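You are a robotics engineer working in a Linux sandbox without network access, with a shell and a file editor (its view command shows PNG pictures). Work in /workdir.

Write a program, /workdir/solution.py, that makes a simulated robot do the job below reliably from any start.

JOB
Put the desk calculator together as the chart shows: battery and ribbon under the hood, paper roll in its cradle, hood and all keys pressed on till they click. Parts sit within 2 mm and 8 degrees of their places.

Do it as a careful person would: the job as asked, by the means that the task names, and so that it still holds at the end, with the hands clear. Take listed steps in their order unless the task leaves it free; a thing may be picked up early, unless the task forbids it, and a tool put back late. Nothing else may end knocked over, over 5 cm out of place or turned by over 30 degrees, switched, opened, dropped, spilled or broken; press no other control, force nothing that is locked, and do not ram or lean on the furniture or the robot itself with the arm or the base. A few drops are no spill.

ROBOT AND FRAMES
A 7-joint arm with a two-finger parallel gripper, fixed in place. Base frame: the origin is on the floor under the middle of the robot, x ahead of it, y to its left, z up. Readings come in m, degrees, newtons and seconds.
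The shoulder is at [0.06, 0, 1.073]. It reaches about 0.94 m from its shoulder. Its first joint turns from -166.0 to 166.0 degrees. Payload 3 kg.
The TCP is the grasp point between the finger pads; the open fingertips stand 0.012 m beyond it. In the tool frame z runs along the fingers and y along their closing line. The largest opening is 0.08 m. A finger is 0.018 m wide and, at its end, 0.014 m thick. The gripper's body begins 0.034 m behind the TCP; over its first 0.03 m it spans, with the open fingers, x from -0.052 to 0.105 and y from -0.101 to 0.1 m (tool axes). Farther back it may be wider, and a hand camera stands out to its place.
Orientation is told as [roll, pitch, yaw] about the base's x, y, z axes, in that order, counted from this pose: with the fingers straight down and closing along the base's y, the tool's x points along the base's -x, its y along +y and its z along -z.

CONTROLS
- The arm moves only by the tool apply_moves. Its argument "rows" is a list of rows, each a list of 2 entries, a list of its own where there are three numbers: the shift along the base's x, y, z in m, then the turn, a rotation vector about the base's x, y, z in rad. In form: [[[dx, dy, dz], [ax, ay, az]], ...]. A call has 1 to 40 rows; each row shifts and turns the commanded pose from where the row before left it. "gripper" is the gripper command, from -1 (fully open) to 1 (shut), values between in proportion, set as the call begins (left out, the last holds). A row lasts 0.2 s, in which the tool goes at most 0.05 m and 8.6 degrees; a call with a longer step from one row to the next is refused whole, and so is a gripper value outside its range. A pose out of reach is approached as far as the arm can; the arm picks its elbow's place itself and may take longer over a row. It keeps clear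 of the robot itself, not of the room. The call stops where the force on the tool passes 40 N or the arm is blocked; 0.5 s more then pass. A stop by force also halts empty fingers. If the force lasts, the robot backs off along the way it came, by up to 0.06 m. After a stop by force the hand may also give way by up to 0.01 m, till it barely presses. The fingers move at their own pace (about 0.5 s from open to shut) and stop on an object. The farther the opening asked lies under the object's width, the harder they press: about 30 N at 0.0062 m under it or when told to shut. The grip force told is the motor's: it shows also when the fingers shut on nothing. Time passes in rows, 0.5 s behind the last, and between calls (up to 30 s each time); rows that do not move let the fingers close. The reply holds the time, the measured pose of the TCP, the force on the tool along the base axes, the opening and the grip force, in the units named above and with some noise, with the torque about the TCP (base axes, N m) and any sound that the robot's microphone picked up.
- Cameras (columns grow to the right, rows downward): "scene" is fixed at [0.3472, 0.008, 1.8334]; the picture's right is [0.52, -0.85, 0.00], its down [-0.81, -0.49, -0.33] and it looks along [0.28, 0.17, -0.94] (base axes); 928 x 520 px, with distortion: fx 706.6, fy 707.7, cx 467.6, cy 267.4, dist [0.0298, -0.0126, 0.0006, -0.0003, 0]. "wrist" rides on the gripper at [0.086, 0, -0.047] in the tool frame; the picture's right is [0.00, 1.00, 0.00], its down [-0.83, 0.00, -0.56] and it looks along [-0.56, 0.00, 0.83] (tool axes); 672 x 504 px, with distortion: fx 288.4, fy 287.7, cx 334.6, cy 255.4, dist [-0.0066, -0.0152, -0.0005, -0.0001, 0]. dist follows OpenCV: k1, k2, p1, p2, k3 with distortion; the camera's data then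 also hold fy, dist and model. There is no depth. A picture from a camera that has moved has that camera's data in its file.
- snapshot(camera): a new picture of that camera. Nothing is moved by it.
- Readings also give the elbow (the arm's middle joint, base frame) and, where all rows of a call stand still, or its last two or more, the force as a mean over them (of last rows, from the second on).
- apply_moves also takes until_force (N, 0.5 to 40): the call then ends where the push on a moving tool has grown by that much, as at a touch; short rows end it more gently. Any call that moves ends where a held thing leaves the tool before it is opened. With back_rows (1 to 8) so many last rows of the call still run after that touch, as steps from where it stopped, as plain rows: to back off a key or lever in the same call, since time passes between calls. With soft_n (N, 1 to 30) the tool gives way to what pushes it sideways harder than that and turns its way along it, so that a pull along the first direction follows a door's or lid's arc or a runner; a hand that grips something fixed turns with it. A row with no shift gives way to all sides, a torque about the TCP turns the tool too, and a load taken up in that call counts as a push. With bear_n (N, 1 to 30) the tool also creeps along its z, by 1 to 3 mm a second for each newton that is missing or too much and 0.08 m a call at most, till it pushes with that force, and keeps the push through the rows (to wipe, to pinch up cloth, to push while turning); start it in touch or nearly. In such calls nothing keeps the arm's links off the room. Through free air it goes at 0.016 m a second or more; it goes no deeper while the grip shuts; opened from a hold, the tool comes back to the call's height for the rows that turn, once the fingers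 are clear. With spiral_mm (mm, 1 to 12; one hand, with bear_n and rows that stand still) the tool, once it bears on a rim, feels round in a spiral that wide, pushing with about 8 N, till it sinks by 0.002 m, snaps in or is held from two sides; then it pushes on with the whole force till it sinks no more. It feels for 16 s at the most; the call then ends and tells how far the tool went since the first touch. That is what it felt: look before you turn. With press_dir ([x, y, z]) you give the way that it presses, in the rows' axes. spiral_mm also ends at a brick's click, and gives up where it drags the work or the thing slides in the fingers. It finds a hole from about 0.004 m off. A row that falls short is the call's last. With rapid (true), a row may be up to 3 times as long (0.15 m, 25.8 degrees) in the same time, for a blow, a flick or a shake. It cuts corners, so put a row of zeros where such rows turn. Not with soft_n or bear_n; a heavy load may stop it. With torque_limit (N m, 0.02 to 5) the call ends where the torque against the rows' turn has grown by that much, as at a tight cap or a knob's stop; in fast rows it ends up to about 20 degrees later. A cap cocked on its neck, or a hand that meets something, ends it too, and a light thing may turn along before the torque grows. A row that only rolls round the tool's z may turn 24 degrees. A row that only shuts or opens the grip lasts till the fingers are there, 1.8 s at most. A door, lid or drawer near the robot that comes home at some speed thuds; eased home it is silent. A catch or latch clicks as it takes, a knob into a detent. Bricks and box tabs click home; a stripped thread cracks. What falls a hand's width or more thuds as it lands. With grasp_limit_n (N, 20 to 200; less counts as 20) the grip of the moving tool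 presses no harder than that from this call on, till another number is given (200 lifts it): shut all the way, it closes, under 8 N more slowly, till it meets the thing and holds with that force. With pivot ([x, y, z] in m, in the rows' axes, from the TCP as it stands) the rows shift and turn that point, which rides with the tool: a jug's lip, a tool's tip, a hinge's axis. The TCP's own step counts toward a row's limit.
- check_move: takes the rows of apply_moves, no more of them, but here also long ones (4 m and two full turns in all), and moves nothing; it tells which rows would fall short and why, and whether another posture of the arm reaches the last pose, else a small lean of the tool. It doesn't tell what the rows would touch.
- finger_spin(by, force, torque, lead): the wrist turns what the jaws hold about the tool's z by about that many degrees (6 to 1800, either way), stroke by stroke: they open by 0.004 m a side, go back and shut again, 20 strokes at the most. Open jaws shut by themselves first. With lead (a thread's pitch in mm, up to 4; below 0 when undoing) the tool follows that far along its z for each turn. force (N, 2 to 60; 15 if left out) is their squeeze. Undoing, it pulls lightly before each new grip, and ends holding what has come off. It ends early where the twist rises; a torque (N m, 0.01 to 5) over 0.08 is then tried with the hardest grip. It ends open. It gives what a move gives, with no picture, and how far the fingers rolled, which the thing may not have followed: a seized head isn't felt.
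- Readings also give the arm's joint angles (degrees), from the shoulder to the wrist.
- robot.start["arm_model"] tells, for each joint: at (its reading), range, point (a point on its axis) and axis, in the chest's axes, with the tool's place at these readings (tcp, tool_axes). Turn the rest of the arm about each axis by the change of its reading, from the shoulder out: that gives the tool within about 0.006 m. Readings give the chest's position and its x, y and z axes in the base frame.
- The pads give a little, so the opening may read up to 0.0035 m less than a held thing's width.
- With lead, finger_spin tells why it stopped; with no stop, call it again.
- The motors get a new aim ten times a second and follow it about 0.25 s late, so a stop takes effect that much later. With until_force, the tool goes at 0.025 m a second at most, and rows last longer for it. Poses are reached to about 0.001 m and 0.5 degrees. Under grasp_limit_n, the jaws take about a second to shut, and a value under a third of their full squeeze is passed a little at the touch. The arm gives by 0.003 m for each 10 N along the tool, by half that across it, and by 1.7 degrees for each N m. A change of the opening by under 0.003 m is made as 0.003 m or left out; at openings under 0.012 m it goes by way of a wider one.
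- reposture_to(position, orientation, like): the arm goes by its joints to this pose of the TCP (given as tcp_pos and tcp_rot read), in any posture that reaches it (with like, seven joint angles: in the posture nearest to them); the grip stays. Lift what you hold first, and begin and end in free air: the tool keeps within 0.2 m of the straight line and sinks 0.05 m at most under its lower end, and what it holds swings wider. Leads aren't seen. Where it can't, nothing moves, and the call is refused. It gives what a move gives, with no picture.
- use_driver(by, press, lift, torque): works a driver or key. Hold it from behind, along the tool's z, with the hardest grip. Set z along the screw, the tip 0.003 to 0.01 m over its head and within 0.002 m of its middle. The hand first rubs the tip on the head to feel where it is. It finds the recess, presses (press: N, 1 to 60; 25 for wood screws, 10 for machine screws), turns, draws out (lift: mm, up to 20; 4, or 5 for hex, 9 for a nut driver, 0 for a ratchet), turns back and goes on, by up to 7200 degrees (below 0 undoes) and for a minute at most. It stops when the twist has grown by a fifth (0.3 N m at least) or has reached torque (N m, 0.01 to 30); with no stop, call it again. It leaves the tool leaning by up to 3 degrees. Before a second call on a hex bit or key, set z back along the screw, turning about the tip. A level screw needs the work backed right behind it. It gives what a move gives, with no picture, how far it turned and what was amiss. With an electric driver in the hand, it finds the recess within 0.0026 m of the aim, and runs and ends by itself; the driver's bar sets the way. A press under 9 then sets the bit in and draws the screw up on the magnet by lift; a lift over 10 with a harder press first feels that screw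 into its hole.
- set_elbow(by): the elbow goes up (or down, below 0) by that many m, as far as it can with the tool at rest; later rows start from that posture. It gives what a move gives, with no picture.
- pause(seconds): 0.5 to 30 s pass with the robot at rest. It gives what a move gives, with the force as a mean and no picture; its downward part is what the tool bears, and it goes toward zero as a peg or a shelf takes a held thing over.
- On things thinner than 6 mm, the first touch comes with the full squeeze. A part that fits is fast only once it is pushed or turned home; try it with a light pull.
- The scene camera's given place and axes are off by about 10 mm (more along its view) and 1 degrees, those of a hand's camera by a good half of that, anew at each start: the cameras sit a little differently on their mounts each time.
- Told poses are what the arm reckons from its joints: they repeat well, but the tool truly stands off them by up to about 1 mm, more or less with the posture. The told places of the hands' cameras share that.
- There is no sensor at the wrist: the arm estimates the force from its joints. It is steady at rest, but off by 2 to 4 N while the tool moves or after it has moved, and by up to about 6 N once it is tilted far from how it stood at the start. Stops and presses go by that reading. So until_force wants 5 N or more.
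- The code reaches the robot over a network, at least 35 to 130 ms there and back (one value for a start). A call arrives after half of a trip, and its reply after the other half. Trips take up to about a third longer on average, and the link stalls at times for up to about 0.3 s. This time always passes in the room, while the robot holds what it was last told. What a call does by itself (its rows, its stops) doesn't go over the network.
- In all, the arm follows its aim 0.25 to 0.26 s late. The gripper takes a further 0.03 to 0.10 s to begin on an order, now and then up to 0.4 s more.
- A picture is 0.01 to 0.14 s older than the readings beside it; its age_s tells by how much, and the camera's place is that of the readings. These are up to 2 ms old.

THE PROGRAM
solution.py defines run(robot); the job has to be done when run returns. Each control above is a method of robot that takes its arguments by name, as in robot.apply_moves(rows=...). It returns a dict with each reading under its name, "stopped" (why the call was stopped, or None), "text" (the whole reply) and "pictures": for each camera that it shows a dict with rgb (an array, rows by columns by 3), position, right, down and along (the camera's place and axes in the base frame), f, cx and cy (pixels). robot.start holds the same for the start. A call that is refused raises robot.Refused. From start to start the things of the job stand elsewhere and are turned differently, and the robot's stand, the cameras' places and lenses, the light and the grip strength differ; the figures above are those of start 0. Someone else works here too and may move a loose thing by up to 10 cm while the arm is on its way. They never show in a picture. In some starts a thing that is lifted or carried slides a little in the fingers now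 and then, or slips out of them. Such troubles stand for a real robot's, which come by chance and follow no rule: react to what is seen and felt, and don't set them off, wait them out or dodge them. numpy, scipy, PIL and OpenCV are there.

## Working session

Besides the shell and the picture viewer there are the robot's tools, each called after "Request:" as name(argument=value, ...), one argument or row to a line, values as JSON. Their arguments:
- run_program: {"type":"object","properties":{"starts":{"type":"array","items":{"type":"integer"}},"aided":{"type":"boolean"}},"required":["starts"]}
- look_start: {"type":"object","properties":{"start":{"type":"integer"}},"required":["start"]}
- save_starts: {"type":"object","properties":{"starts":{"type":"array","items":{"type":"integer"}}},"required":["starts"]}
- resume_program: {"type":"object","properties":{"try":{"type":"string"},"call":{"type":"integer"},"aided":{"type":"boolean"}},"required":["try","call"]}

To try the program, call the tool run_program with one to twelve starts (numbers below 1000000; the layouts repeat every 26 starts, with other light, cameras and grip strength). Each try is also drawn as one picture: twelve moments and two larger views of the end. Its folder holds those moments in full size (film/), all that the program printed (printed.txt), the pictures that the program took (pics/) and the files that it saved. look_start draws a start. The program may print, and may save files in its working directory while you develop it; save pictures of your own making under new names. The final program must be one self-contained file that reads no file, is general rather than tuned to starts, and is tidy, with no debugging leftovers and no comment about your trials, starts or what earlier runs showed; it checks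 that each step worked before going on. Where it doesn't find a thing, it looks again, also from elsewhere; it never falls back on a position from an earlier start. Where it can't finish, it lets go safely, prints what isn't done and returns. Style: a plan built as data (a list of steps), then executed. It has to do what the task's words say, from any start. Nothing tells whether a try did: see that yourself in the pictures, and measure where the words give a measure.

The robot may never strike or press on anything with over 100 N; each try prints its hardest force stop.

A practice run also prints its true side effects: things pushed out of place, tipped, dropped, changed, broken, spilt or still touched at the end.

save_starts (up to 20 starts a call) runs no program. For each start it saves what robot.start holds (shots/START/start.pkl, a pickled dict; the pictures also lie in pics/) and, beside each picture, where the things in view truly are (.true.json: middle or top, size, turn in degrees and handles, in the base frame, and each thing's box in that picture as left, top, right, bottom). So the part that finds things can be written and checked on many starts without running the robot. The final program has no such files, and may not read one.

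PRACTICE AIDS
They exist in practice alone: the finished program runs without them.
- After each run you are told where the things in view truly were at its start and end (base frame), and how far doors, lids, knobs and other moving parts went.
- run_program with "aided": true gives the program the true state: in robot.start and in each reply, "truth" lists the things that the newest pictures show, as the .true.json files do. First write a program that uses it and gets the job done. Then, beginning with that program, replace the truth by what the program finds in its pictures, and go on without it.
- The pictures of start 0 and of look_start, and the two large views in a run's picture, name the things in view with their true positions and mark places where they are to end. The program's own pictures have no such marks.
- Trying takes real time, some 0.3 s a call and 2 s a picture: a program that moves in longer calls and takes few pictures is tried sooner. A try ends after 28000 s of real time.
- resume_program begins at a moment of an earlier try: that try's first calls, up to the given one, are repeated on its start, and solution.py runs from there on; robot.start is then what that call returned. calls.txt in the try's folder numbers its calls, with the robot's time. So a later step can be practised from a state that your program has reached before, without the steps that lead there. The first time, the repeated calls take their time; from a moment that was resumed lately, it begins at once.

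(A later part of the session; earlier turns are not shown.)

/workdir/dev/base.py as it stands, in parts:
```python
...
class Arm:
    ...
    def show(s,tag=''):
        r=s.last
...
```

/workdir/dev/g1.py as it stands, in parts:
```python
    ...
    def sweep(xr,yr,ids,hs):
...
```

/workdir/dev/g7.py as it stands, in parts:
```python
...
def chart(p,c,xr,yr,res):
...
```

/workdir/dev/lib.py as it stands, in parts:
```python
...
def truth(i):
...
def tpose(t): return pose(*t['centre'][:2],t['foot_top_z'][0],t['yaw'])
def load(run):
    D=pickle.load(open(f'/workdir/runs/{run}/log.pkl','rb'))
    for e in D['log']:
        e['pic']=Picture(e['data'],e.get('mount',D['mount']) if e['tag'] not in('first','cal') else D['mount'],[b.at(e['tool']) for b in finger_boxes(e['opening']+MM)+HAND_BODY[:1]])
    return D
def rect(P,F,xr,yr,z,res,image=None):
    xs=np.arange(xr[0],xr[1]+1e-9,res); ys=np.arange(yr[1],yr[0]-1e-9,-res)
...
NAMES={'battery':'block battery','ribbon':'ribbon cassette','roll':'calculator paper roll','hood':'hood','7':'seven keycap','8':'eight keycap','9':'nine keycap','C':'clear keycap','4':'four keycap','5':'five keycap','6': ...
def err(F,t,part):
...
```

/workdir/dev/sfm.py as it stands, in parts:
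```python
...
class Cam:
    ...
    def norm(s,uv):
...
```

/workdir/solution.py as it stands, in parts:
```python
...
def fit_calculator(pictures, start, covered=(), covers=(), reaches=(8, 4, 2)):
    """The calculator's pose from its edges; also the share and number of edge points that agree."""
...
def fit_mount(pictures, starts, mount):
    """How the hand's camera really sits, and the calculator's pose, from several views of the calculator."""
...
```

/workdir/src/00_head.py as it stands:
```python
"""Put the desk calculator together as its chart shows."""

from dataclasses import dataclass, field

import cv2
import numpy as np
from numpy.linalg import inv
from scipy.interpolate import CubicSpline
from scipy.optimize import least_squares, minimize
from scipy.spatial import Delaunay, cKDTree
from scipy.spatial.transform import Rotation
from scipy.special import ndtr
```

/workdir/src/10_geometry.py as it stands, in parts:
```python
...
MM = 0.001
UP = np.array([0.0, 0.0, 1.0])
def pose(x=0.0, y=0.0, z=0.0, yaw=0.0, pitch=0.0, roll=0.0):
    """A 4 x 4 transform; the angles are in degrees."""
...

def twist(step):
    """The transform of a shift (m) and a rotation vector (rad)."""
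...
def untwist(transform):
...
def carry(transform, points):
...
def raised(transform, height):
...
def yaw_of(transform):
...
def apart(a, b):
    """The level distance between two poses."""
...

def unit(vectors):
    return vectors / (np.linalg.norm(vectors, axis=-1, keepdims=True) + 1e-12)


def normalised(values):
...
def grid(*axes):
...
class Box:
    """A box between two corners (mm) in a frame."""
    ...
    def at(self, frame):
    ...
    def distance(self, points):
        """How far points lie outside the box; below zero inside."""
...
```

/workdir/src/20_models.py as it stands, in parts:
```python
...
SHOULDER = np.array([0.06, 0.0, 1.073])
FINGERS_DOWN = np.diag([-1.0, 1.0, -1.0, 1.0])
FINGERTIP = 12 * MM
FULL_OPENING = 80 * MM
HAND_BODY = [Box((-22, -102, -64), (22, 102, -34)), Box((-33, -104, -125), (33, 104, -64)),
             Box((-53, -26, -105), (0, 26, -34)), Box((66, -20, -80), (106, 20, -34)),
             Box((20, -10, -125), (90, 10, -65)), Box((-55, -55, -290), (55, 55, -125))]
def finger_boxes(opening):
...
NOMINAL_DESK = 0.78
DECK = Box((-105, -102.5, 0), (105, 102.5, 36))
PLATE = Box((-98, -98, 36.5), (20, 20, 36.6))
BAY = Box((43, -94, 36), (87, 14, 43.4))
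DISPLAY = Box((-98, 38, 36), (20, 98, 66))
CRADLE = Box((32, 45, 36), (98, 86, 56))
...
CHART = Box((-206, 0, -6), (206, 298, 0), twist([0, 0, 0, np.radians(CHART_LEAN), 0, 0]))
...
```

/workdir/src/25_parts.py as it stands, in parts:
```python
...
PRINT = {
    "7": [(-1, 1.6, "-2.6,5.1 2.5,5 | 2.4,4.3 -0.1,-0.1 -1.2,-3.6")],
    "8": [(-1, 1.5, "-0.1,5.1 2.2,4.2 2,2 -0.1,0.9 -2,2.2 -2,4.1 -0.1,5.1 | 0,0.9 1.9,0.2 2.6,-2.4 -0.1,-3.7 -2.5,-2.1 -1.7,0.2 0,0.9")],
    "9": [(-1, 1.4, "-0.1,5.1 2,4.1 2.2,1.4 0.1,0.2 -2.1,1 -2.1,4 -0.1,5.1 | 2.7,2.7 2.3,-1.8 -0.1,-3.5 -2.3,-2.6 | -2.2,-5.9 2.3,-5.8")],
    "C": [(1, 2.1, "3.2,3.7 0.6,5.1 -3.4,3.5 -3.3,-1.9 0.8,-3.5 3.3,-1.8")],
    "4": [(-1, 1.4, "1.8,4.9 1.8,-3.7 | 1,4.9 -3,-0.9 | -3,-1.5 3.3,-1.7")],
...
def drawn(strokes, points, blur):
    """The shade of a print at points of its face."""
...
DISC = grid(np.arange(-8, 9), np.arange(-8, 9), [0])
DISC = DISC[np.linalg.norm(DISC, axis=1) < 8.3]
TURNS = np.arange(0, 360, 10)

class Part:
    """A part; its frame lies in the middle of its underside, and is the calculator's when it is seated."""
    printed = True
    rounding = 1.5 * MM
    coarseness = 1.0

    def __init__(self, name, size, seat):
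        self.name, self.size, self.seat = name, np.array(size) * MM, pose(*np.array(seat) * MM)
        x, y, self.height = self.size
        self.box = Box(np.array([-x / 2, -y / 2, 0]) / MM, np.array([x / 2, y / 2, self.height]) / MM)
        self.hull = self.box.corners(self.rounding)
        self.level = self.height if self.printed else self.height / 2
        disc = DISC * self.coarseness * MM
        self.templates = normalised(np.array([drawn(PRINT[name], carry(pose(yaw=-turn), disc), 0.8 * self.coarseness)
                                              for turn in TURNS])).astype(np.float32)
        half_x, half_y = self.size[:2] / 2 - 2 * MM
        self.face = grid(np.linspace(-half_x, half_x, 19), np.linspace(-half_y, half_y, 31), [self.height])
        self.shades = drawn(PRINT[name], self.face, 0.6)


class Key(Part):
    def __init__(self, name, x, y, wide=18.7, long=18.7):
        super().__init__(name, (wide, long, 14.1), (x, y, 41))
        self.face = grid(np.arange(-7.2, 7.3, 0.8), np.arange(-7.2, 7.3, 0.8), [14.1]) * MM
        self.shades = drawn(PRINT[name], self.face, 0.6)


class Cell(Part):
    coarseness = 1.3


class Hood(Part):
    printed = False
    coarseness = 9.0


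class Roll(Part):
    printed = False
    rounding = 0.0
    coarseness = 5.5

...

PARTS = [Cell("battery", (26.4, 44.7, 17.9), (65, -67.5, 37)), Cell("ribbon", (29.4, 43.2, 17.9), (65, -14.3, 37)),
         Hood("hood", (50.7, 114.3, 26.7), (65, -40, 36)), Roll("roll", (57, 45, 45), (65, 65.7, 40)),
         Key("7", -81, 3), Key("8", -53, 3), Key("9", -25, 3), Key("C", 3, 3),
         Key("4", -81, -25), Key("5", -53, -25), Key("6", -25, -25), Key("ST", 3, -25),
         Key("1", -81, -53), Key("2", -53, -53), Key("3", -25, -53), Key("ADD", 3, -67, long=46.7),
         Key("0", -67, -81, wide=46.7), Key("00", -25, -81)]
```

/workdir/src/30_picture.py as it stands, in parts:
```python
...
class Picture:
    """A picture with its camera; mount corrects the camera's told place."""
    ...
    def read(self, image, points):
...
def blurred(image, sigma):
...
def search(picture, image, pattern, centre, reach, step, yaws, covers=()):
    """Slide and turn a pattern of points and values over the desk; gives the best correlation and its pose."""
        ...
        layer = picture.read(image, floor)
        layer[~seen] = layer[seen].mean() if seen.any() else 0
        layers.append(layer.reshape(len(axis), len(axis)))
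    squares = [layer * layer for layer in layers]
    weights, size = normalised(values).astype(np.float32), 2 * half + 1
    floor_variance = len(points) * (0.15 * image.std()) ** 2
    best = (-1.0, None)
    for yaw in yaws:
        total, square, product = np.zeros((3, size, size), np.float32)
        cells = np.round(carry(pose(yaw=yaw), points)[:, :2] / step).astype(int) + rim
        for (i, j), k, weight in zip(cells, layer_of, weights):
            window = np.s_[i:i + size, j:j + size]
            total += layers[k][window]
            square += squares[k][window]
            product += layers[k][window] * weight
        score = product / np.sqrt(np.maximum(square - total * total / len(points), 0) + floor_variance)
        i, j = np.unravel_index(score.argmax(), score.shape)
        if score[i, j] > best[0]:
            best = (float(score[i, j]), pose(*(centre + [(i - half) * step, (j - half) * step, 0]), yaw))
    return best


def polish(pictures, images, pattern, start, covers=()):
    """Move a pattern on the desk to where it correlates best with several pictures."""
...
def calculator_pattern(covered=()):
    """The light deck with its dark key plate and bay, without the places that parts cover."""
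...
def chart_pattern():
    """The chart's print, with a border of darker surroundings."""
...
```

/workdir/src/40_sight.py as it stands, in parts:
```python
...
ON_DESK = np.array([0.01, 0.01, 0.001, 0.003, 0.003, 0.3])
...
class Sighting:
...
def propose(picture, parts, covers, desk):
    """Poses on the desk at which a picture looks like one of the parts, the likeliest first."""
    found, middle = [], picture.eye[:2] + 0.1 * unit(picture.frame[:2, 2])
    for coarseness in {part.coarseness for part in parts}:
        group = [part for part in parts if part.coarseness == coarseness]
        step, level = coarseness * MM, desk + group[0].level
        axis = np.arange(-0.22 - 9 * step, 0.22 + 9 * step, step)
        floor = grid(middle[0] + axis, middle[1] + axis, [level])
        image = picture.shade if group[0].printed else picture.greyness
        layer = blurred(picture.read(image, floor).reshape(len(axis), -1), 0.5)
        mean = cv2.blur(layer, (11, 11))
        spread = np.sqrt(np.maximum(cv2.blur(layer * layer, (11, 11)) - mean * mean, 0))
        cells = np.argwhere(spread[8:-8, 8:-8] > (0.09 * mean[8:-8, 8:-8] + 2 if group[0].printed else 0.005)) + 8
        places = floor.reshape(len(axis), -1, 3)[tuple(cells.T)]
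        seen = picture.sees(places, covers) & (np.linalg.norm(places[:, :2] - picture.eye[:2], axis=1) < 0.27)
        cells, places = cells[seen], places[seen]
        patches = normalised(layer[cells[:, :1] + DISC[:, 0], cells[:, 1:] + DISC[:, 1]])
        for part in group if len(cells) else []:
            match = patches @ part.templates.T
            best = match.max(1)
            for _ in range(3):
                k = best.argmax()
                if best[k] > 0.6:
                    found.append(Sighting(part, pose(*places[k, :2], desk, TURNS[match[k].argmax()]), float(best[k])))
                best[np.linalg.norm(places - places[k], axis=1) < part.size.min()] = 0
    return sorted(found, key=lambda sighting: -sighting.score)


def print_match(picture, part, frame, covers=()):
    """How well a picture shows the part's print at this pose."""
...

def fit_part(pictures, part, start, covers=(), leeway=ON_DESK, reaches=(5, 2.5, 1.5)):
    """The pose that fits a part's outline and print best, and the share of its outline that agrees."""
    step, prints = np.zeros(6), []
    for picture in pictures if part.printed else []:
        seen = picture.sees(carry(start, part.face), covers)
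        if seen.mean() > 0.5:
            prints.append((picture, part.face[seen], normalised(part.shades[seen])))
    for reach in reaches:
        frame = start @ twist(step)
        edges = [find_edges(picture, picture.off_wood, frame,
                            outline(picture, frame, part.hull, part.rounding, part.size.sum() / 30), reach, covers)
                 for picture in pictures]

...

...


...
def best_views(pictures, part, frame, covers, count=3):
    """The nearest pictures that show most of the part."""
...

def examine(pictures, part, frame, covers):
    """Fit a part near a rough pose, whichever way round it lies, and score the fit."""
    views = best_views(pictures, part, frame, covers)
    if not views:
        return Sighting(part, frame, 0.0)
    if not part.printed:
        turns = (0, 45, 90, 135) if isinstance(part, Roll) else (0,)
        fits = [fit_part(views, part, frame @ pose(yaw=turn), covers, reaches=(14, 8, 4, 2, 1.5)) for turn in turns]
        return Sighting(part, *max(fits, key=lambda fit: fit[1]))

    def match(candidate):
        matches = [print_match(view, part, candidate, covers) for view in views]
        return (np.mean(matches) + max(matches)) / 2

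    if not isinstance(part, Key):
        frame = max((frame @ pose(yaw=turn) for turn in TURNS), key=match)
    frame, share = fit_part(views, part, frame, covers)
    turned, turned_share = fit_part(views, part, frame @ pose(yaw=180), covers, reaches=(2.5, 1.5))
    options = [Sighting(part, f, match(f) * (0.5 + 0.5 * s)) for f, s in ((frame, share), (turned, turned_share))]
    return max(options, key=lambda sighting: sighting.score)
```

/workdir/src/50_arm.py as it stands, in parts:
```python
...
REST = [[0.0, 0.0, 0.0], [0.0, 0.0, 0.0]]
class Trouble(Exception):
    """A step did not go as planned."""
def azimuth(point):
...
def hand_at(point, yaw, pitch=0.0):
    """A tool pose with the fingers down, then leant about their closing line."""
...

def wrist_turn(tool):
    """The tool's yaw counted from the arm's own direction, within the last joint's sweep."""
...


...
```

```bash
cd /workdir; python3 - <<'E'
p='src/25_parts.py'; s=open(p).read()
s=s[:s.index('class Part:')]+'''class Part:
    """A part; its frame lies in the middle of its underside, and has the calculator's axes when it is seated."""
    printed = True
    rounding = 1.5 * MM
    coarseness = 1.0          # mm between the points of the disc that it is recognised by
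    turns = (0, 180)          # turns that leave its outline as it is
    depths = (9 * MM, 9 * MM)  # how far the fingers reach down its sides, closing along its y and along its x
    closings = (90,)          # the hand's turns from which it can be seated
    entry = 7 * MM            # height over its seat from which it is guided
    rest = 0.0                # height at which it lies before it is pressed
    let_go = 0.0              # greatest height at which it may be let go
    clicks = False
    firmness = 10.0           # N

    def __init__(self, name, size, seat):
        self.name, self.size, self.seat = name, np.array(size) * MM, pose(*np.array(seat) * MM)
        self.height = self.size[2]
        self.box = Box((-size[0] / 2, -size[1] / 2, 0), (size[0] / 2, size[1] / 2, size[2]))
        self.skin = self.box.points(4 * MM)
        self.hull = self.corners()
        self.face = self.print_points()
        self.shades = drawn(PRINT[name], self.face, 0.6)
        disc = DISC * self.coarseness * MM
        self.templates = normalised(np.float32([drawn(PRINT[name], carry(pose(yaw=-turn), disc), 0.8 * self.coarseness)
                                                for turn in TURNS]))

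    def corners(self):
        return self.box.corners(self.rounding)

    def print_points(self):
        x, y = self.size[:2] / 2 - 2 * MM
        return grid(np.linspace(-x, x, 19), np.linspace(-y, y, 31), [self.height])


class Cell(Part):
    coarseness = 1.3


class Key(Part):
    depths = (5 * MM, 5 * MM)
    closings = (0, 90)
    entry, rest, let_go = 9 * MM, 1 * MM, 6.5 * MM
    clicks, firmness = True, 36.0

    def __init__(self, name, x, y, wide=18.7, long=18.7):
        super().__init__(name, (wide, long, 14.1), (x, y, 41))
        if wide == long:
            self.turns = (0, 90, 180, 270)

    def print_points(self):
        axis = np.linspace(-7.2, 7.2, 19) * MM
        return grid(axis, axis, [self.height])


class Hood(Part):
    printed, coarseness = False, 9.0
    depths = (14 * MM, 14 * MM)
    entry, rest = 8 * MM, 1 * MM
    clicks, firmness = True, 36.0


class Roll(Part):
    printed, coarseness, rounding = False, 5.5, 0.0
    depths = (28 * MM, 16 * MM)
    entry, firmness = 17 * MM, 0.0

    def corners(self):
        length, radius = self.size[:2] / 2
        return np.array([(end, radius * np.cos(angle), radius * (1 + np.sin(angle)))
                         for end in (-length, length) for angle in np.radians(np.arange(0, 360, 10))])


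'''+s[s.index('PARTS = ['):]
open(p,'w').write(s)

p='src/20_models.py'; s=open(p).read()
s=s.replace("BAY = Box(","STEMS = Box((-87, -87, 36), (9, 9, 50))\nBAY = Box(")
open(p,'w').write(s)

p='src/40_sight.py'; s=open(p).read()
s=s.replace("""        step, level = coarseness * MM, desk + group[0].level
""","""        step, level = coarseness * MM, desk + group[0].height * (1 if group[0].printed else 0.5)
""")
s=s.replace("""def fit_part(pictures, part, start, covers=(), leeway=ON_DESK, reaches=(5, 2.5, 1.5)):""","""def fit_part(pictures, part, start, covers=(), leeway=ON_DESK, reaches=(5, 2.5, 1.5), with_print=True):""")
s=s.replace("for picture in pictures if part.printed else []:","for picture in pictures if part.printed and with_print else []:")
s=s[:s.index('def examine(')]+'''def examine(pictures, part, frame, covers):
    """Fit a part near a rough pose, read which one it is and how it is turned, and score the fit."""
    views = best_views(pictures, part, frame, covers)
    if not views:
        return Sighting(part, frame, 0.0)
    if not part.printed:
        turns = (0, 45, 90, 135) if isinstance(part, Roll) else (0,)
        fits = [fit_part(views, part, frame @ pose(yaw=turn), covers, reaches=(14, 8, 4, 2, 1.5)) for turn in turns]
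        return Sighting(part, *max(fits, key=lambda fit: fit[1]))

    def match(option):
        matches = [print_match(view, *option, covers) for view in views]
        return (np.mean(matches) + max(matches)) / 2

    if isinstance(part, Cell):
        _, frame = max(((part, frame @ pose(yaw=turn)) for turn in TURNS), key=match)
    frame, _ = fit_part(views, part, frame, covers, reaches=(5, 2.5), with_print=False)
    alike = [other for other in PARTS if (other.size == part.size).all()]
    part, frame = max(((other, frame @ pose(yaw=turn)) for other in alike for turn in part.turns), key=match)
    frame, share = fit_part(views, part, frame, covers, reaches=(2.5, 1.5))
    return Sighting(part, frame, np.sqrt(max(match((part, frame)), 0) * share))
'''
open(p,'w').write(s)

p='src/50_arm.py'; s=open(p).read()
s=s[:s.index('def wrist_turn(')]+'''def lean_of(tool):
    """The rotation vector that tips the fingers from straight down to where they point."""
    return unit(np.cross(-UP, tool[:3, 2])) * np.arccos(np.clip(-tool[2, 2], -1, 1))


def heading(tool):
    return yaw_of(twist(np.r_[0, 0, 0, -lean_of(tool)]) @ tool)


def wrist_turn(tool):
    """The tool's heading counted from the arm's own direction, within the last joint's sweep."""
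    return (heading(tool) - azimuth(tool[:3, 3]) + 135) % 360 - 135


def reachable(tool):
    flange = carry(tool, [0, 0, -0.207]) - SHOULDER
    sideways = unit(flange - tool[:3, 2] * (flange @ tool[:3, 2]))
    return 0.24 < np.linalg.norm(flange - 0.088 * sideways) < 0.712 and -105 < wrist_turn(tool) < 195


def way(start, goal, stride=0.04):
    """Tool poses on the straight line to the goal, turning the way that the wrist allows."""
    swing = (azimuth(goal[:3, 3]) - azimuth(start[:3, 3]) + 180) % 360 - 180
    turn = wrist_turn(goal) - wrist_turn(start) + swing
    first, last = np.r_[start[:3, 3], lean_of(start)], np.r_[goal[:3, 3], lean_of(goal)]
    shift, tip = np.linalg.norm((last - first).reshape(2, 3), axis=1)
    count = int(max(shift / stride, np.hypot(turn, np.degrees(tip)) / 7.5)) + 1
    return [twist(first + (last - first) * s) @ hand_at((0, 0, 0), heading(start) + turn * s)
            for s in np.arange(1, count + 1) / count]


class Arm:
    """The robot's controls, in terms of tool poses."""

    def __init__(self, robot):
        self.robot, self.state, self.mount, self.clicks = robot, robot.start, np.eye(4), 0

    @property
    def tool(self):
        result = pose(*self.state["tcp_pos"])
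        result[:3, :3] = Rotation.from_euler("xyz", self.state["tcp_rot"], degrees=True).as_matrix()
        return result @ FINGERS_DOWN

    @property
    def opening(self):
        return self.state["width"]

    @property
    def push(self):
        return self.state.get("mean force", self.state["force"])[2]

    def send(self, rows, opening=None, **options):
        if opening is not None:
            options["gripper"] = float(np.clip(1 - 2 * opening / FULL_OPENING, -1, 1))
        try:
            self.state = self.robot.apply_moves(rows=rows, **options)
        except self.robot.Refused as refusal:
            raise Trouble(f"a move was refused: {refusal}")
        self.clicks += any(sound in str(self.state.get("heard", "")) for sound in ("snap", "click"))
        return self.state["stopped"]

    def rows_through(self, goals, stride):
        rows, here = [], self.tool
        for goal in goals:
            for there in way(here, goal, stride):
                turn = Rotation.from_matrix(there[:3, :3] @ here[:3, :3].T).as_rotvec()
                rows.append([(there[:3, 3] - here[:3, 3]).tolist(), turn.tolist()])
                here = there
        return rows

    def move(self, *goals, opening=None, stride=0.04, settle=1):
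        """Go through the poses in free air and come to rest."""
        rows = self.rows_through(goals, stride) + [REST] * settle
        for first in range(0, len(rows), 40):
            stopped = self.send(rows[first:first + 40], opening)
            if stopped:
                raise Trouble(f"a move was stopped: {stopped}")

    def feel(self, *goals, force=7.0, stride=3 * MM):
        """Go gently through the poses till something is touched; gives the height left over the last."""
        self.send(self.rows_through(goals, stride)[:39] + [REST], until_force=force)
        return self.tool[2, 3] - goals[-1][2, 3]

    def set_opening(self, opening):
        self.send([REST], opening)

    def look(self):
        data = self.robot.snapshot(camera="wrist")["pictures"]["wrist"]
        hand = finger_boxes(self.opening + 1 * MM) + HAND_BODY[:1]
        return Picture(data, self.mount, [box.at(self.tool) for box in hand])

    def overview(self):
        return Picture(self.robot.snapshot(camera="scene")["pictures"]["scene"])
'''
open(p,'w').write(s)
p='src/00_head.py'; s=open(p).read()
s=s.replace("from dataclasses import dataclass, field\n","from dataclasses import dataclass\nfrom functools import lru_cache\nfrom itertools import product\n"); open(p,'w').write(s)
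p='src/30_picture.py'; s=open(p).read()
s=s.replace("total, square, product = np","total, square, match = np").replace("product += layers","match += layers").replace("score = product /","score = match /"); open(p,'w').write(s)
E
cat > src/60_desk.py <<'E'

# ---------------------------------------------------------------- what is where, and how the hand fits in

GOOD_SCORE = 0.66
BODY_POINTS = np.concatenate([box.points(12 * MM) for box in HAND_BODY])


@lru_cache(maxsize=None)
def hand_points(opening_mm):
    return np.concatenate([BODY_POINTS] + [box.points(5 * MM) for box in finger_boxes(opening_mm * MM)])


def hand(tool, opening):
    """Points on the surface of the hand."""
    return carry(tool, hand_points(round(opening / MM)))


@dataclass
class Grip:
    """The tool's pose in a part's frame; a true grip leaves the part as it lay and serves to seat it."""
    tool: np.ndarray
    cost: float
    true: bool

    def width(self, part):
        points = carry(inv(self.tool), part.skin)
        return 2 * np.abs(points[(np.abs(points[:, 0]) < 11 * MM) & (points[:, 2] < FINGERTIP), 1]).max()


@lru_cache(maxsize=None)
def grips_of(part):
    """All the ways to take a part, the plainest first."""
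    grips = []
    for side, skew, pitch, roll, slide in product((0, 90, 180, 270), (0, -15, 15, -30, 30, 45),
                                                  (0, -10, 10, -20, 20, -30, 30, -35, 35, -40, 40, -45, 45),
                                                  (0, -10, 10, -18, 18), (0, -1, 1)):
        axis = side // 90 % 2
        depth, length, across = part.depths[axis], part.size[axis], part.size[1 - axis]
        if across < FULL_OPENING - 10 * MM:
            tool = (pose(yaw=side) @ pose(slide * 0.25 * length, 0, part.height - depth / 2, skew, pitch, roll)
                    @ FINGERS_DOWN @ pose(z=depth / 2 - FINGERTIP))
            cost = abs(pitch) + 1.5 * abs(skew) + 3 * abs(roll) + 25 * abs(slide) + across / (8 * MM)
            grips.append(Grip(tool, cost, skew == roll == 0 and side % 180 in part.closings))
    return sorted(grips, key=lambda grip: grip.cost)


class Desk:
    """The places of the calculator, the chart and the parts."""

    def __init__(self):
        self.calculator = self.chart = self.strewn = None
        self.lying, self.seated = {}, []

    @property
    def level(self):
        return self.calculator[2, 3]

    def seat(self, part):
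        return self.calculator @ part.seat

    def fitted(self):
        """The seated parts, in the calculator's frame."""
        return [part.box.at(part.seat) for part in self.seated]

    def fixtures(self):
        boxes = [box.at(self.calculator) for box in (DECK, BAY, DISPLAY, CRADLE, *self.fitted())]
        return boxes + [CHART.at(self.chart)]

    def things(self, without=None):
        return self.fixtures() + [part.box.at(frame) for part, frame in self.lying.items() if part is not without]

    def clearance(self, points, without=None):
        """How far the points stay from everything that stands on the desk, up to 3 cm."""
        least, low, high = 0.03, points.min(0), points.max(0)
        for box in self.things(without) + [STEMS.at(self.calculator)]:
            corners = box.corners()
            if (corners.min(0) < high + least).all() and (corners.max(0) > low - least).all():
                near = points[points[:, 2] < corners[:, 2].max() + least]
                least = min(least, box.distance(near).min(initial=least))
        return least

    def notice(self, pictures):
        """Update the loose parts from pictures; gives those that were seen."""
        loose, covers = [part for part in PARTS if part not in self.seated], self.fixtures()
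        proposals = [sighting for picture in pictures for sighting in propose(picture, loose, covers, self.level)]
        seen, tried = {}, []
        for guess in sorted(proposals, key=lambda sighting: -sighting.score):
            taken = any(part.box.at(found.frame).distance(raised(guess.frame, 5 * MM)[:3, 3]) < 5 * MM
                        for part, found in seen.items())
            before = [frame for part, frame in tried if part is guess.part]
            if (guess.score < 0.72 or guess.part in seen or taken or len(before) >= 2 + len(pictures) // 3
                    or any(apart(frame, guess.frame) < 4 * MM for frame in before)):
                continue
            tried.append((guess.part, guess.frame))
            found = examine(pictures, guess.part, guess.frame, covers)
            if found.part in loose and found.score > (seen[found.part].score if found.part in seen else GOOD_SCORE):
                seen[found.part] = found
        for part, found in seen.items():
            self.record(part, found.frame)
        return seen

    def record(self, part, frame):
        """Note where a part lies, and forget whatever was thought to lie there."""
        box = part.box.at(frame)
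        self.lying = {other: place for other, place in self.lying.items()
                      if box.distance(raised(place, 5 * MM)[:3, 3]) > 2 * MM}
        self.lying[part] = frame

    def release_pose(self, part, tool_on_part, width):
        """The lowest pose of the tool over the seat at which the fingers can open, if there is one."""
        for turn in (0,) if part.printed else part.turns:
            tool = self.seat(part) @ pose(yaw=turn) @ tool_on_part
            if reachable(tool) and reachable(raised(tool, 0.04)):
                for height in np.arange(part.rest, max(part.let_go, part.rest) + 1e-6, 0.5 * MM):
                    if self.clearance(hand(raised(tool, height), width + 6 * MM), part) > 0.6 * MM:
                        return raised(tool, height)
        return None

    def opening_for(self, part, frame, grip):
        """The opening with which the fingers pass the part and its neighbours, and the room that is left."""
        tool, width = frame @ grip.tool, grip.width(part)
        for opening in (width + 12 * MM, width + 6 * MM):
            points = hand(tool, opening)
            if opening > FULL_OPENING or points[:, 2].min() < self.level + 2 * MM:
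                continue
            room = self.clearance(points, part)
            if (room > (opening - width) / 3 or opening < width + 7 * MM) and \
                    part.box.at(frame).distance(carry(tool, BODY_POINTS)).min() > 2 * MM:
                return opening, room
        return None, -1.0

    def choose_grip(self, part, frame, for_seating):
        """The plainest grip that the arm reaches and that touches nothing else, with its opening."""
        best, best_cost = None, np.inf
        for grip in grips_of(part):
            if grip.cost >= best_cost:
                break
            tool = frame @ grip.tool
            if for_seating and not grip.true or not (reachable(tool) and reachable(raised(tool, 0.05))):
                continue
            opening, room = self.opening_for(part, frame, grip)
            if room < 1 * MM:
                continue
            cost = grip.cost + 4 * max(0, 5 - room / MM)
            if for_seating:
                release = self.release_pose(part, grip.tool, grip.width(part))
                if release is None:
                    continue
                cost += (release[2, 3] - (self.seat(part) @ grip.tool)[2, 3]) / MM
            if cost < best_cost:
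                best, best_cost = (grip, opening), cost
        return best

    def free_place(self, part, frame, tool_on_part, opening):
        """A pose among the strewn parts at which the held part can be put down and taken for seating."""
        corners = self.strewn.points
        spots = grid(*[np.arange(low, high, 0.015) for low, high in zip(corners.min(0), corners.max(0))])
        spots = spots[self.strewn.find_simplex(spots) >= 0]
        room = np.min([box.distance(np.c_[spots, np.full(len(spots), self.level + 5 * MM)]) for box in self.things(part)], 0)
        far = np.linalg.norm(spots - SHOULDER[:2], axis=1)
        cost = np.linalg.norm(spots - frame[:2, 3], axis=1) + 4 * np.maximum(far - 0.74, 0) \
            + 6 * np.maximum(part.size[:2].max() / 2 + 0.03 - room, 0)
        fallback = None
        for spot, turn in product(spots[np.argsort(cost)[:60]], (0, 30, -30, 60, -60, 90, -90, 135, -135, 180)):
            place = pose(*spot, self.level, turn) @ pose(*-frame[:2, 3], -self.level) @ frame
            tool = place @ tool_on_part
            if reachable(tool) and self.clearance(np.r_[hand(tool, opening), carry(place, part.skin)], part) > 6 * MM:
                fallback = place if fallback is None else fallback
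                if self.choose_grip(part, place, True):
                    return place
        if fallback is None:
            raise Trouble(f"there is no room to put down the {part.name}")
        return fallback

    def route(self, start, goal, points, without=None):
        """Up, across and down, as low as lets the given points of the hand and its load pass everything."""
        for height in max(start[2, 3], goal[2, 3]) + np.arange(0, 0.2, 0.012):
            first, last = raised(start, height - start[2, 3]), raised(goal, height - goal[2, 3])
            swept = np.concatenate([carry(tool, points) for tool in way(first, last, 0.02)])
            if swept[:, 2].min() > self.level + 10 * MM and self.clearance(swept, without) > 9 * MM:
                break
        return [first, last, goal]
E
cat > src/70_job.py <<'E'

# ---------------------------------------------------------------- the steps

# The hand's turn, height, pitch and shift towards the robot in the views that tell how its camera sits.
CALIBRATION_VIEWS = [(0, 0.15, 0, 0), (-75, 0.14, 0, 0), (-30, 0.11, 0, 0), (0, 0.13, 20, 0.05),
                     (75, 0.14, 0, 0), (150, 0.15, 0, 0), (0, 0.12, -15, 0)]
# Where the hand stands to look over the desk, along and before the foot of the chart.
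STATIONS = [(-0.42, -0.08), (-0.42, -0.2), (-0.28, -0.2), (-0.28, -0.08), (-0.1, -0.26),
            (0.1, -0.2), (0.1, -0.08), (0.25, -0.08), (0.25, -0.2), (0.38, -0.2), (0.38, -0.08)]


def within_reach(point, radius=0.78):
    offset = point[:2] - SHOULDER[:2]
    return np.r_[SHOULDER[:2] + offset * min(1, radius / np.linalg.norm(offset)), point[2]]


class Job:
    """The actions that the plan is made of."""

    def __init__(self, robot):
        self.arm, self.desk = Arm(robot), Desk()
        self.held = self.tool_on_part = self.scene = self.in_scene = None

    # ---- getting to know the desk

    def spot_calculator(self, picture, near, reach, step, yaws, covers=()):
        image, pattern = blurred(picture.rgb[..., 0], 1.5), calculator_pattern(self.desk.fitted())
        _, frame = search(picture, image, pattern, near, reach, step, yaws, covers)
        score, frame = polish([picture], [image], pattern, frame, covers)
        return frame if score > 0.6 else None

    def find_calculator(self):
        arm = self.arm
        self.scene = arm.overview()
        self.in_scene = self.spot_calculator(self.scene, np.array([0.3, 0.2, NOMINAL_DESK]), 0.7, 0.007, range(0, 360, 8))
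        if self.in_scene is None:
            raise Trouble("the calculator is not in the scene camera's view")
        middle = self.in_scene[:3, 3]
        arm.move(hand_at(carry(pose(*middle, azimuth(middle)), [-0.05, 0, 0.26]), azimuth(middle)))
        picture = arm.look()
        frame = self.spot_calculator(picture, middle, 0.15, 0.005, range(0, 360, 6))
        if frame is None:
            raise Trouble("the calculator is not under the hand")
        self.desk.calculator = fit_calculator([picture], frame)[0]

    def calibrate(self):
        arm, desk, pictures, frames = self.arm, self.desk, [], []
        bearing = azimuth(desk.calculator[:3, 3])
        for turn, height, pitch, back in CALIBRATION_VIEWS:
            above = pose(*carry(desk.calculator, [-0.02, -0.04, height]), bearing + turn)
            arm.move(hand_at(carry(above, [-back, 0, 0]), bearing + turn, pitch), settle=2)
            picture = arm.look()
            frame = self.spot_calculator(picture, desk.calculator[:3, 3], 0.04, 0.003, yaw_of(desk.calculator) + np.array([-2, 0, 2]))
            if frame is None:
                continue
            pictures.append(picture)
            frames.append(fit_calculator([picture], frame, reaches=(16, 8, 4, 2))[0])
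            if len(pictures) >= 3:
                arm.mount, desk.calculator, spread = fit_mount(pictures, frames, arm.mount)
                frames = [fit_calculator([view], desk.calculator)[0] for view in pictures]
        if len(pictures) < 5 or spread > 0.5:
            raise Trouble("the views of the calculator do not agree")
        self.find_chart(pictures)

    def find_chart(self, pictures):
        """Find the chart in the scene picture, then exactly in those of the hand."""
        middle, pattern = self.in_scene[:3, 3], chart_pattern()
        image = blurred(self.scene.rgb[..., 2], 3)
        _, frame = search(self.scene, image, pattern, middle, 0.45, 0.012, azimuth(middle) + np.arange(-180, 1, 6))
        _, frame = polish([self.scene], [image], pattern, frame)
        frame = pose(*(self.desk.calculator[:3, 3] - middle)) @ frame
        score, exact = polish(pictures, [blurred(picture.rgb[..., 2], 4) for picture in pictures], pattern, frame)
        self.desk.chart = exact if score > 0.6 and apart(exact, frame) < 0.04 else frame

    def survey(self, wanted=None):
        """Look over the desk, from other sides too if parts are missing."""
        desk = self.desk
        missing = {wanted} if wanted else set(PARTS)
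        for turn, height in ((0, 0.17), (170, 0.14), (85, 0.14)):
            pictures = []
            for x, y in STATIONS:
                point = within_reach(carry(desk.chart, [x, y - (0.1 if turn else 0), height]))
                self.travel(hand_at(point, azimuth(point) + turn), FULL_OPENING)
                pictures.append(self.arm.look())
            missing -= set(desk.notice(pictures))
            if not missing:
                break
        if desk.strewn is None and len(desk.lying) > 3:
            desk.strewn = Delaunay([frame[:2, 3] for frame in desk.lying.values()])
        if desk.strewn is None or wanted in missing:
            raise Trouble("parts could not be found")

    def check_calculator(self, picture):
        """Follow the calculator as the hand sees it from here."""
        desk = self.desk
        covers = [self.held.box.at(self.arm.tool @ inv(self.tool_on_part))] if self.held else []
        covers += [part.box.at(frame) for part, frame in desk.lying.items()]
        frame, share, hits = fit_calculator([picture], desk.calculator, desk.fitted(), covers, reaches=(4, 2))
        if share > 0.6 and hits > 25:
            desk.calculator = frame

    # ---- handling

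    def travel(self, goal, opening=None):
        arm, part = self.arm, self.held
        points = hand(np.eye(4), max(arm.opening, opening or 0))
        if part:
            points = np.r_[points, carry(inv(self.tool_on_part), part.skin)]
        arm.move(*self.desk.route(arm.tool, goal, points, part), opening=opening, stride=0.025 if part else 0.04, settle=2)

    def plan_grip(self, part):
        frame = self.desk.lying[part]
        choice = self.desk.choose_grip(part, frame, True) or self.desk.choose_grip(part, frame, False)
        if choice is None:
            raise Trouble(f"the hand cannot get at the {part.name}")
        return choice

    def approach(self, part):
        """Bring the open hand over the part, looking at it from high and from low; gives the grip."""
        arm, desk = self.arm, self.desk
        for _ in range(5):
            if part not in desk.lying:
                self.survey(part)
            grip, opening = self.plan_grip(part)
            planned = desk.lying[part]
            self.travel(raised(planned @ grip.tool, 0.1), opening)
            high = arm.look()
            if part not in desk.notice([high]):
                desk.lying.pop(part, None)
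                continue
            if not part.printed:
                desk.lying[part] = min((desk.lying[part] @ pose(yaw=turn) for turn in part.turns),
                                       key=lambda frame: tilt_and_turn(frame, planned))
            if apart(desk.lying[part], planned) > 5 * MM or tilt_and_turn(desk.lying[part], planned) > 8:
                continue
            planned = desk.lying[part]
            arm.move(raised(planned @ grip.tool, part.depths[1] + 0.025), settle=2)
            found = examine([high, arm.look()], part, planned, desk.things(part))
            if found.score > GOOD_SCORE and found.part not in desk.seated:
                desk.record(found.part, found.frame)
                if found.part is part and apart(found.frame, planned) < 3 * MM and tilt_and_turn(found.frame, planned) < 8:
                    return grip
        raise Trouble(f"the {part.name} could not be made out")

    def pick(self, part):
        arm, desk = self.arm, self.desk
        grip = self.approach(part)
        frame = desk.lying[part]
        frame = pose(*frame[:3, 3], yaw_of(frame))
        goal = frame @ grip.tool
        if arm.feel(raised(goal, part.depths[1] + 0.012), goal, stride=4 * MM) > 2 * MM:
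            arm.move(raised(arm.tool, 0.05))
            raise Trouble(f"the fingers met something beside the {part.name}")
        arm.move(goal)
        offset = (inv(arm.tool) @ goal)[:3, 3] * [1, 0, 1]
        arm.set_opening(0)
        if not part.size[:2].min() - 4 * MM < arm.opening < grip.width(part) + 4 * MM:
            arm.set_opening(grip.width(part) + 8 * MM)
            arm.move(raised(arm.tool, 0.05))
            raise Trouble(f"the fingers missed the {part.name}")
        self.held, self.tool_on_part = part, grip.tool @ pose(*-offset)
        self.origin = desk.lying.pop(part)
        return grip

    def set_down(self):
        """Put the held part on a free spot of the desk."""
        arm, desk, part = self.arm, self.desk, self.held
        opening = min(arm.opening + 10 * MM, FULL_OPENING)
        place = desk.free_place(part, self.origin, self.tool_on_part, opening)
        goal = place @ self.tool_on_part
        self.travel(raised(goal, 0.012))
        arm.feel(raised(goal, -0.5 * MM), force=6, stride=2 * MM)
        self.let_go(opening)
        desk.record(part, place)
        arm.move(raised(arm.tool, 0.04))

    def let_go(self, opening):
        self.arm.set_opening(opening)
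        self.held = None

    def measure_hold(self, picture):
        """See how the held part sits between the fingers."""
        part, tool = self.held, self.arm.tool
        axes = np.abs(self.tool_on_part[:3, :3])
        leeway = np.r_[axes @ [3 * MM, 0.3 * MM, 3 * MM], axes @ [0.01, 0.2, 0.01]]
        return fit_part([picture], part, tool @ inv(self.tool_on_part), leeway=leeway, reaches=(8, 4, 2))

    def insert(self, part):
        arm, desk = self.arm, self.desk
        width = arm.opening + 1 * MM
        goal = desk.release_pose(part, self.tool_on_part, width)
        if goal is None:
            raise Trouble(f"the {part.name} cannot be seated from this grip")
        on_calculator = inv(desk.calculator) @ goal
        lift = part.entry - (goal @ inv(self.tool_on_part))[2, 3] + desk.seat(part)[2, 3]
        self.travel(raised(goal, lift + 0.015))
        picture = arm.look()
        self.check_calculator(picture)
        self.measure_hold(picture)
        goal = desk.calculator @ on_calculator
        for height in (8 * MM, 4.5 * MM, 1.5 * MM):
            arm.move(raised(goal, lift + height))
        left = arm.feel(goal, force=9, stride=1.5 * MM)
        if left > 2.5 * MM:
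            raise Trouble(f"the {part.name} does not go in")
        self.let_go(width + 6 * MM)

    def press(self, part):
        arm = self.arm
        top = raised(self.desk.seat(part), part.height + FINGERTIP)[:3, 3]
        goal = hand_at(top, heading(arm.tool))
        if part.firmness:
            arm.move(raised(arm.tool, max(part.depths) + 6 * MM))
            arm.move(raised(goal, part.let_go + 6 * MM))
            arm.set_opening(0)
            clicks = arm.clicks
            arm.feel(raised(goal, -1 * MM), force=6, stride=2 * MM)
            for _ in range(10):
                if arm.clicks > clicks or arm.push > part.firmness - 3:
                    break
                arm.send([[[0, 0, -1 * MM], [0, 0, 0]]] * 2 + [REST] * 2)
        arm.move(raised(arm.tool, 0.02), raised(goal, 0.06), settle=2)

    def inspect(self, part):
        desk = self.desk
        picture = self.arm.look()
        leeway = np.array([0.005, 0.005, 0.002, 0.02, 0.02, 0.1])
        return fit_part([picture], part, desk.seat(part), desk.fixtures(), leeway)

    def install(self, part):
        for _ in range(3):
            grip = self.pick(part)
            if grip.true and self.desk.release_pose(part, self.tool_on_part, self.arm.opening + 1 * MM) is not None:
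                break
            self.set_down()
        else:
            raise Trouble(f"no grip was found from which the {part.name} can be seated")
        self.insert(part)
        self.press(part)
        self.inspect(part)
        self.desk.seated.append(part)

    def withdraw(self):
        if self.held:
            self.set_down()
        self.arm.move(raised(self.arm.tool, max(0, NOMINAL_DESK + 0.2 - self.arm.tool[2, 3])), opening=FULL_OPENING)


# ---------------------------------------------------------------- the plan


def run(robot):
    job = Job(robot)
    plan = [(job.find_calculator,), (job.calibrate,), (job.survey,)] + [(job.install, part) for part in PARTS] + [(job.withdraw,)]
    for action, *arguments in plan:
        for attempt in range(2):
            try:
                action(*arguments)
                break
            except Trouble as trouble:
                print(trouble)
                job.withdraw()
E
cat >> src/10_geometry.py <<'E'
E
python3 - <<'E'
p='/workdir/src/10_geometry.py'; s=open(p).read()
s=s.replace('''def unit(vectors):''','''def tilt_and_turn(a, b):
    """The angle between two poses, in degrees."""
    return np.degrees(np.linalg.norm(untwist(inv(a) @ b)[3:]))


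def unit(vectors):''')
open(p,'w').write(s)
E
cat > dev/hooks.py <<'E'

# ======== dev hooks
import pickle,time,traceback,functools
LOG=[];OUT=open('dev.txt','w');JOB=[None];T0=time.time();CALLS=[0]
def say(*a):
    print(*a,file=OUT,flush=True)
def fp(F,ref=None):
    if F is None: return 'None'
    if ref is not None: F=inv(ref)@F
    r=Rotation.from_matrix(F[:3,:3]).as_euler('xyz',degrees=True)
    return '[%.2f %.2f %.2f | %.1f %.1f %.1f]'%(*F[:3,3]*1e3,*r)
def calc():
    j=JOB[0]; return j.desk.calculator if j is not None and j.desk.calculator is not None else np.eye(4)
_send=Arm.send
def send(self,rows,opening=None,**o):
    r=_send(self,rows,opening,**o); s=self.state; CALLS[0]+=1
    say('   #%d t%.0f n%d'%(CALLS[0],s['time_s'],len(rows)),'' if opening is None else 'op%.0f'%(opening*1e3),o or '',fp(self.tool@FINGERS_DOWN,calc()),'w%.1f g%.0f'%(s['width']*1e3,s['grip_force']),'F',np.round(s.get('mean force',s['force']),1),s.get('heard',''),r or '')
    return r
Arm.send=send
def look(self):
    data=self.robot.snapshot(camera="wrist"); CALLS[0]+=1
    j=JOB[0]; d=dict(data['pictures']['wrist']); rgb=d.pop('rgb')
    LOG.append(dict(data=d,jpg=cv2.imencode('.png',np.asarray(rgb))[1],tool=self.tool,opening=self.opening,truth=data.get('truth'),tag='/'.join(STACK),mount=self.mount,calc=j.desk.calculator,held=j.held and j.held.name,hold=j.tool_on_part,seated=[p.name for p in j.desk.seated],lying={p.name:f for p,f in j.desk.lying.items()}))
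    say('   #%d look %d'%(CALLS[0],len(LOG)-1))
    hand = finger_boxes(self.opening + 1 * MM) + HAND_BODY[:1]
    return Picture(data['pictures']['wrist'], self.mount, [box.at(self.tool) for box in hand])
Arm.look=look
_ov=Arm.overview
def overview(self):
    CALLS[0]+=1; return _ov(self)
Arm.overview=overview
STACK=[]
def wrap(cls,name,show=None,stack=True):
    f=getattr(cls,name)
    @functools.wraps(f)
    def g(self,*a,**k):
        if cls is Job: JOB[0]=self
        label=name+''.join(':'+x.name for x in a if isinstance(x,Part))
        if stack: STACK.append(label); say(' '*len(STACK)+label,'real %.0f'%(time.time()-T0))
        try:
            r=f(self,*a,**k)
            if show: say('     ->',name,show(self,r,*a))
            return r
        except Trouble as t:
            say('     TROUBLE',label,t); raise
        finally:
            if stack: STACK.pop()
    setattr(cls,name,g)
for n in ('find_calculator','survey','install','set_down','insert','press','withdraw','approach','recover'):
    if hasattr(Job,n): wrap(Job,n)
wrap(Job,'calibrate',lambda j,r:(np.round(untwist(j.arm.mount)*[1e3,1e3,1e3,57.3,57.3,57.3],2),fp(j.desk.calculator),fp(j.desk.chart,j.desk.calculator)))
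wrap(Job,'pick',lambda j,r,*a:fp(j.tool_on_part@FINGERS_DOWN)+' from '+fp(j.origin))
wrap(Job,'plan_grip',lambda j,r,*a:(fp(r[0].tool@FINGERS_DOWN),r[0].true,round(r[1]*1e3)),False)
wrap(Desk,'notice',lambda d,r,*a:' '.join('%s:%.2f'%(p.name,s.score) for p,s in r.items()),False)
def wrapf(name,show):
    f=globals()[name]
    def g(*a,**k):
        r=f(*a,**k); t=show(r,*a)
        if t: say('     ->',name,t)
        return r
    globals()[name]=g
wrapf('fit_calculator',lambda r,p,s,*a:None if 'calibrate' in STACK else (fp(r[0],s),round(r[1],2),r[2]))
wrapf('fit_mount',lambda r,*a:'%.2f'%r[2])
wrapf('examine',lambda r,p,part,f,c:(r.part.name,round(r.score,2),fp(r.frame,f)) if len(p)==2 else None)
wrapf('fit_part',lambda r,p,part,f,*a:(fp(r[0],f),round(r[1],2),round(print_match(p[0],part,r[0]),2)) if STACK and STACK[-1].split(':')[0] in('insert','install','inspect') else None)
_run=run
def run(robot):
    try: _run(robot)
    except Exception: say(traceback.format_exc()); print(traceback.format_exc()[-600:])
    j=JOB[0]
    pickle.dump(dict(log=LOG,mount=j.arm.mount,calc=j.desk.calculator,chart=j.desk.chart),open('log.pkl','wb'))
    print('seated',len(j.desk.seated),'real %.0f'%(time.time()-T0))
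E
cat > mk.sh <<'E'
#!/bin/sh
cd /workdir; cat src/*.py > solution.py; for f in "$@"; do cat $f >> solution.py; done; python3 -m py_compile solution.py
E
chmod +x mk.sh
python3 - <<'E'
p='/workdir/dev/lib.py'; s=open(p).read()
s=s.replace("    for e in D['log']:\n","    for e in D['log']:\n        if 'jpg' in e: e['data']['rgb']=cv2.imdecode(e['jpg'],1)\n        if lazy: continue\n").replace("def load(run):","def load(run,lazy=False):").replace("not in('first','cal')","not in('first','cal','calibrate','find_calculator')")
s+='''
def pic(e,mount=None): return Picture(e['data'],e['mount'] if mount is None else mount,[b.at(e['tool']) for b in finger_boxes(e['opening']+MM)+HAND_BODY[:1]])
def fp(F,ref=None):
    if F is None: return 'None'
    if ref is not None: F=inv(ref)@F
    r=Rotation.from_matrix(F[:3,:3]).as_euler('xyz',degrees=True)
    return '[%.2f %.2f %.2f | %.1f %.1f %.1f]'%(*F[:3,3]*1e3,*r)
'''
open(p,'w').write(s)
E
cat > dev/t6.py <<'E'
exec(open('dev/lib.py').read())
D=load('007_start13'); T=truth(13)
pics=[e['pic'] for e in D['log'] if e['tag']=='survey']
d=Desk(); d.calculator=D['calc']; d.chart=D['chart']
t=time.time(); S=d.notice(pics); print(time.time()-t)
for p,s in S.items(): print(p.name,round(s.score,2),err(s.frame,T[NAMES[p.name]],p) if NAMES[p.name] in T else fp(s.frame),end='; ')
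d.strewn=Delaunay([f[:2,3] for f in d.lying.values()])
print()
for p in PARTS:
    t=time.time(); c=d.choose_grip(p,d.lying[p],True)
    print(p.name,c and (fp(c[0].tool@FINGERS_DOWN),c[1]),round(time.time()-t,2),end=' ')
    if c:
        t=time.time(); rel=d.release_pose(p,c[0].tool,c[0].width(p)); r=d.route(d.lying[p]@c[0].tool,raised(rel,0.02),np.r_[hand(np.eye(4),0.03),carry(inv(c[0].tool),p.skin)],p); print(fp(rel@FINGERS_DOWN,d.calculator),round(r[0][2,3]-.78,3),round(time.time()-t,2))
    d.lying.pop(p); d.seated.append(p)
E
python3 dev/t6.py
```

```text
6.716009855270386
ribbon 0.9 (0.8 0.5 0.4 -0); C 0.92 (0.6 -0.8 0.3 -0); 00 0.9 [249.54 468.29 780.87 | -0.0 -0.0 156.0]; 0 0.94 [724.43 188.77 780.22 | 0.1 -0.0 -48.2]; 5 0.97 (-1.0 -0.4 0.5 0); 2 0.91 (1.1 0.6 0.5 0); ADD 0.92 (-0.3 1.4 1.0 0); 8 0.91 (-0.3 -0.5 0.5 1); hood 0.9 [861.52 -43.05 780.28 | 0.0 -0.1 175.2]; 6 0.91 (1.0 0.6 0.5 0); 7 0.93 (1.2 -0.9 1.1 1); 4 0.95 (-1.0 -0.8 0.4 1); ST 0.88 (-0.9 -0.9 -1.8 1); roll 0.98 (0.6 1.3 0.9 -180); 3 0.95 (-0.4 -0.5 0.1 0); battery 0.78 (-0.0 1.0 -1.3 0); 1 0.97 (0.4 0.4 -0.2 0); 9 0.92 (0.3 -1.1 0.1 1); 
battery ('[0.00 0.00 20.90 | 0.0 0.0 90.0]', np.float64(0.038400000000000004)) 0.19 [65.00 -67.50 57.90 | 0.0 0.0 90.0] 0.078 0.01
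ribbon None 0.23 hood None 0.1 roll ('[0.00 0.00 41.00 | 0.0 0.0 90.0]', np.float64(0.069)) 0.19 [65.00 65.70 81.00 | 0.0 0.0 90.0] 0.125 0.04
7 ('[0.00 0.00 21.10 | 0.0 0.0 0.0]', np.float64(0.0307)) 0.2 [-81.00 3.00 63.10 | 0.0 0.0 -0.0] 0.095 0.05
8 ('[0.00 0.00 21.10 | 0.0 0.0 0.0]', np.float64(0.0307)) 0.21 [-53.00 3.00 63.10 | 0.0 0.0 -0.0] 0.095 0.03
9 ('[0.00 0.00 21.10 | 0.0 0.0 0.0]', np.float64(0.0247)) 0.21 [-25.00 3.00 63.10 | 0.0 0.0 -0.0] 0.095 0.01
C ('[0.00 0.00 21.10 | 0.0 0.0 180.0]', np.float64(0.030700000000000005)) 0.22 [3.00 3.00 63.10 | 0.0 0.0 180.0] 0.107 0.02
4 ('[0.00 0.00 21.10 | 0.0 0.0 90.0]', np.float64(0.030700000000000005)) 0.21 [-81.00 -25.00 63.10 | 0.0 0.0 90.0] 0.095 0.03
5 ('[0.00 0.00 21.10 | 0.0 0.0 0.0]', np.float64(0.0307)) 0.26 [-53.00 -25.00 68.10 | 0.0 0.0 -0.0] 0.088 0.03
6 ('[0.00 0.00 21.10 | 0.0 0.0 0.0]', np.float64(0.0307)) 0.27 [-25.00 -25.00 68.10 | 0.0 0.0 -0.0] 0.1 0.06
ST ('[0.00 0.00 21.10 | 0.0 0.0 90.0]', np.float64(0.030700000000000005)) 0.22 [3.00 -25.00 68.10 | 0.0 0.0 90.0] 0.1 0.04
1 ('[-0.00 -1.65 20.96 | 0.0 -10.0 90.0]', np.float64(0.030700000000000005)) 0.25 [-81.00 -54.65 64.46 | 0.0 -10.0 90.0] 0.085 0.01
2 ('[0.00 0.00 21.10 | 0.0 0.0 -90.0]', np.float64(0.030700000000000005)) 0.22 [-53.00 -53.00 68.10 | 0.0 0.0 -90.0] 0.1 0.04
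3 ('[0.00 0.00 21.10 | 0.0 0.0 0.0]', np.float64(0.0307)) 0.26 [-25.00 -53.00 68.10 | 0.0 0.0 -0.0] 0.088 0.03
ADD ('[0.00 0.00 21.10 | 0.0 0.0 90.0]', np.float64(0.030700000000000005)) 0.25 [3.00 -67.00 68.10 | 0.0 0.0 90.0] 0.088 0.05
0 ('[0.00 7.92 20.53 | 0.0 20.0 90.0]', np.float64(0.05270000000000002)) 0.52 [-67.00 -73.08 65.03 | 0.0 20.0 90.0] 0.121 0.05
00 ('[0.00 0.00 21.10 | 0.0 0.0 0.0]', np.float64(0.0307)) 0.26 [-25.00 -81.00 68.10 | 0.0 0.0 -0.0] 0.088 0.04
```

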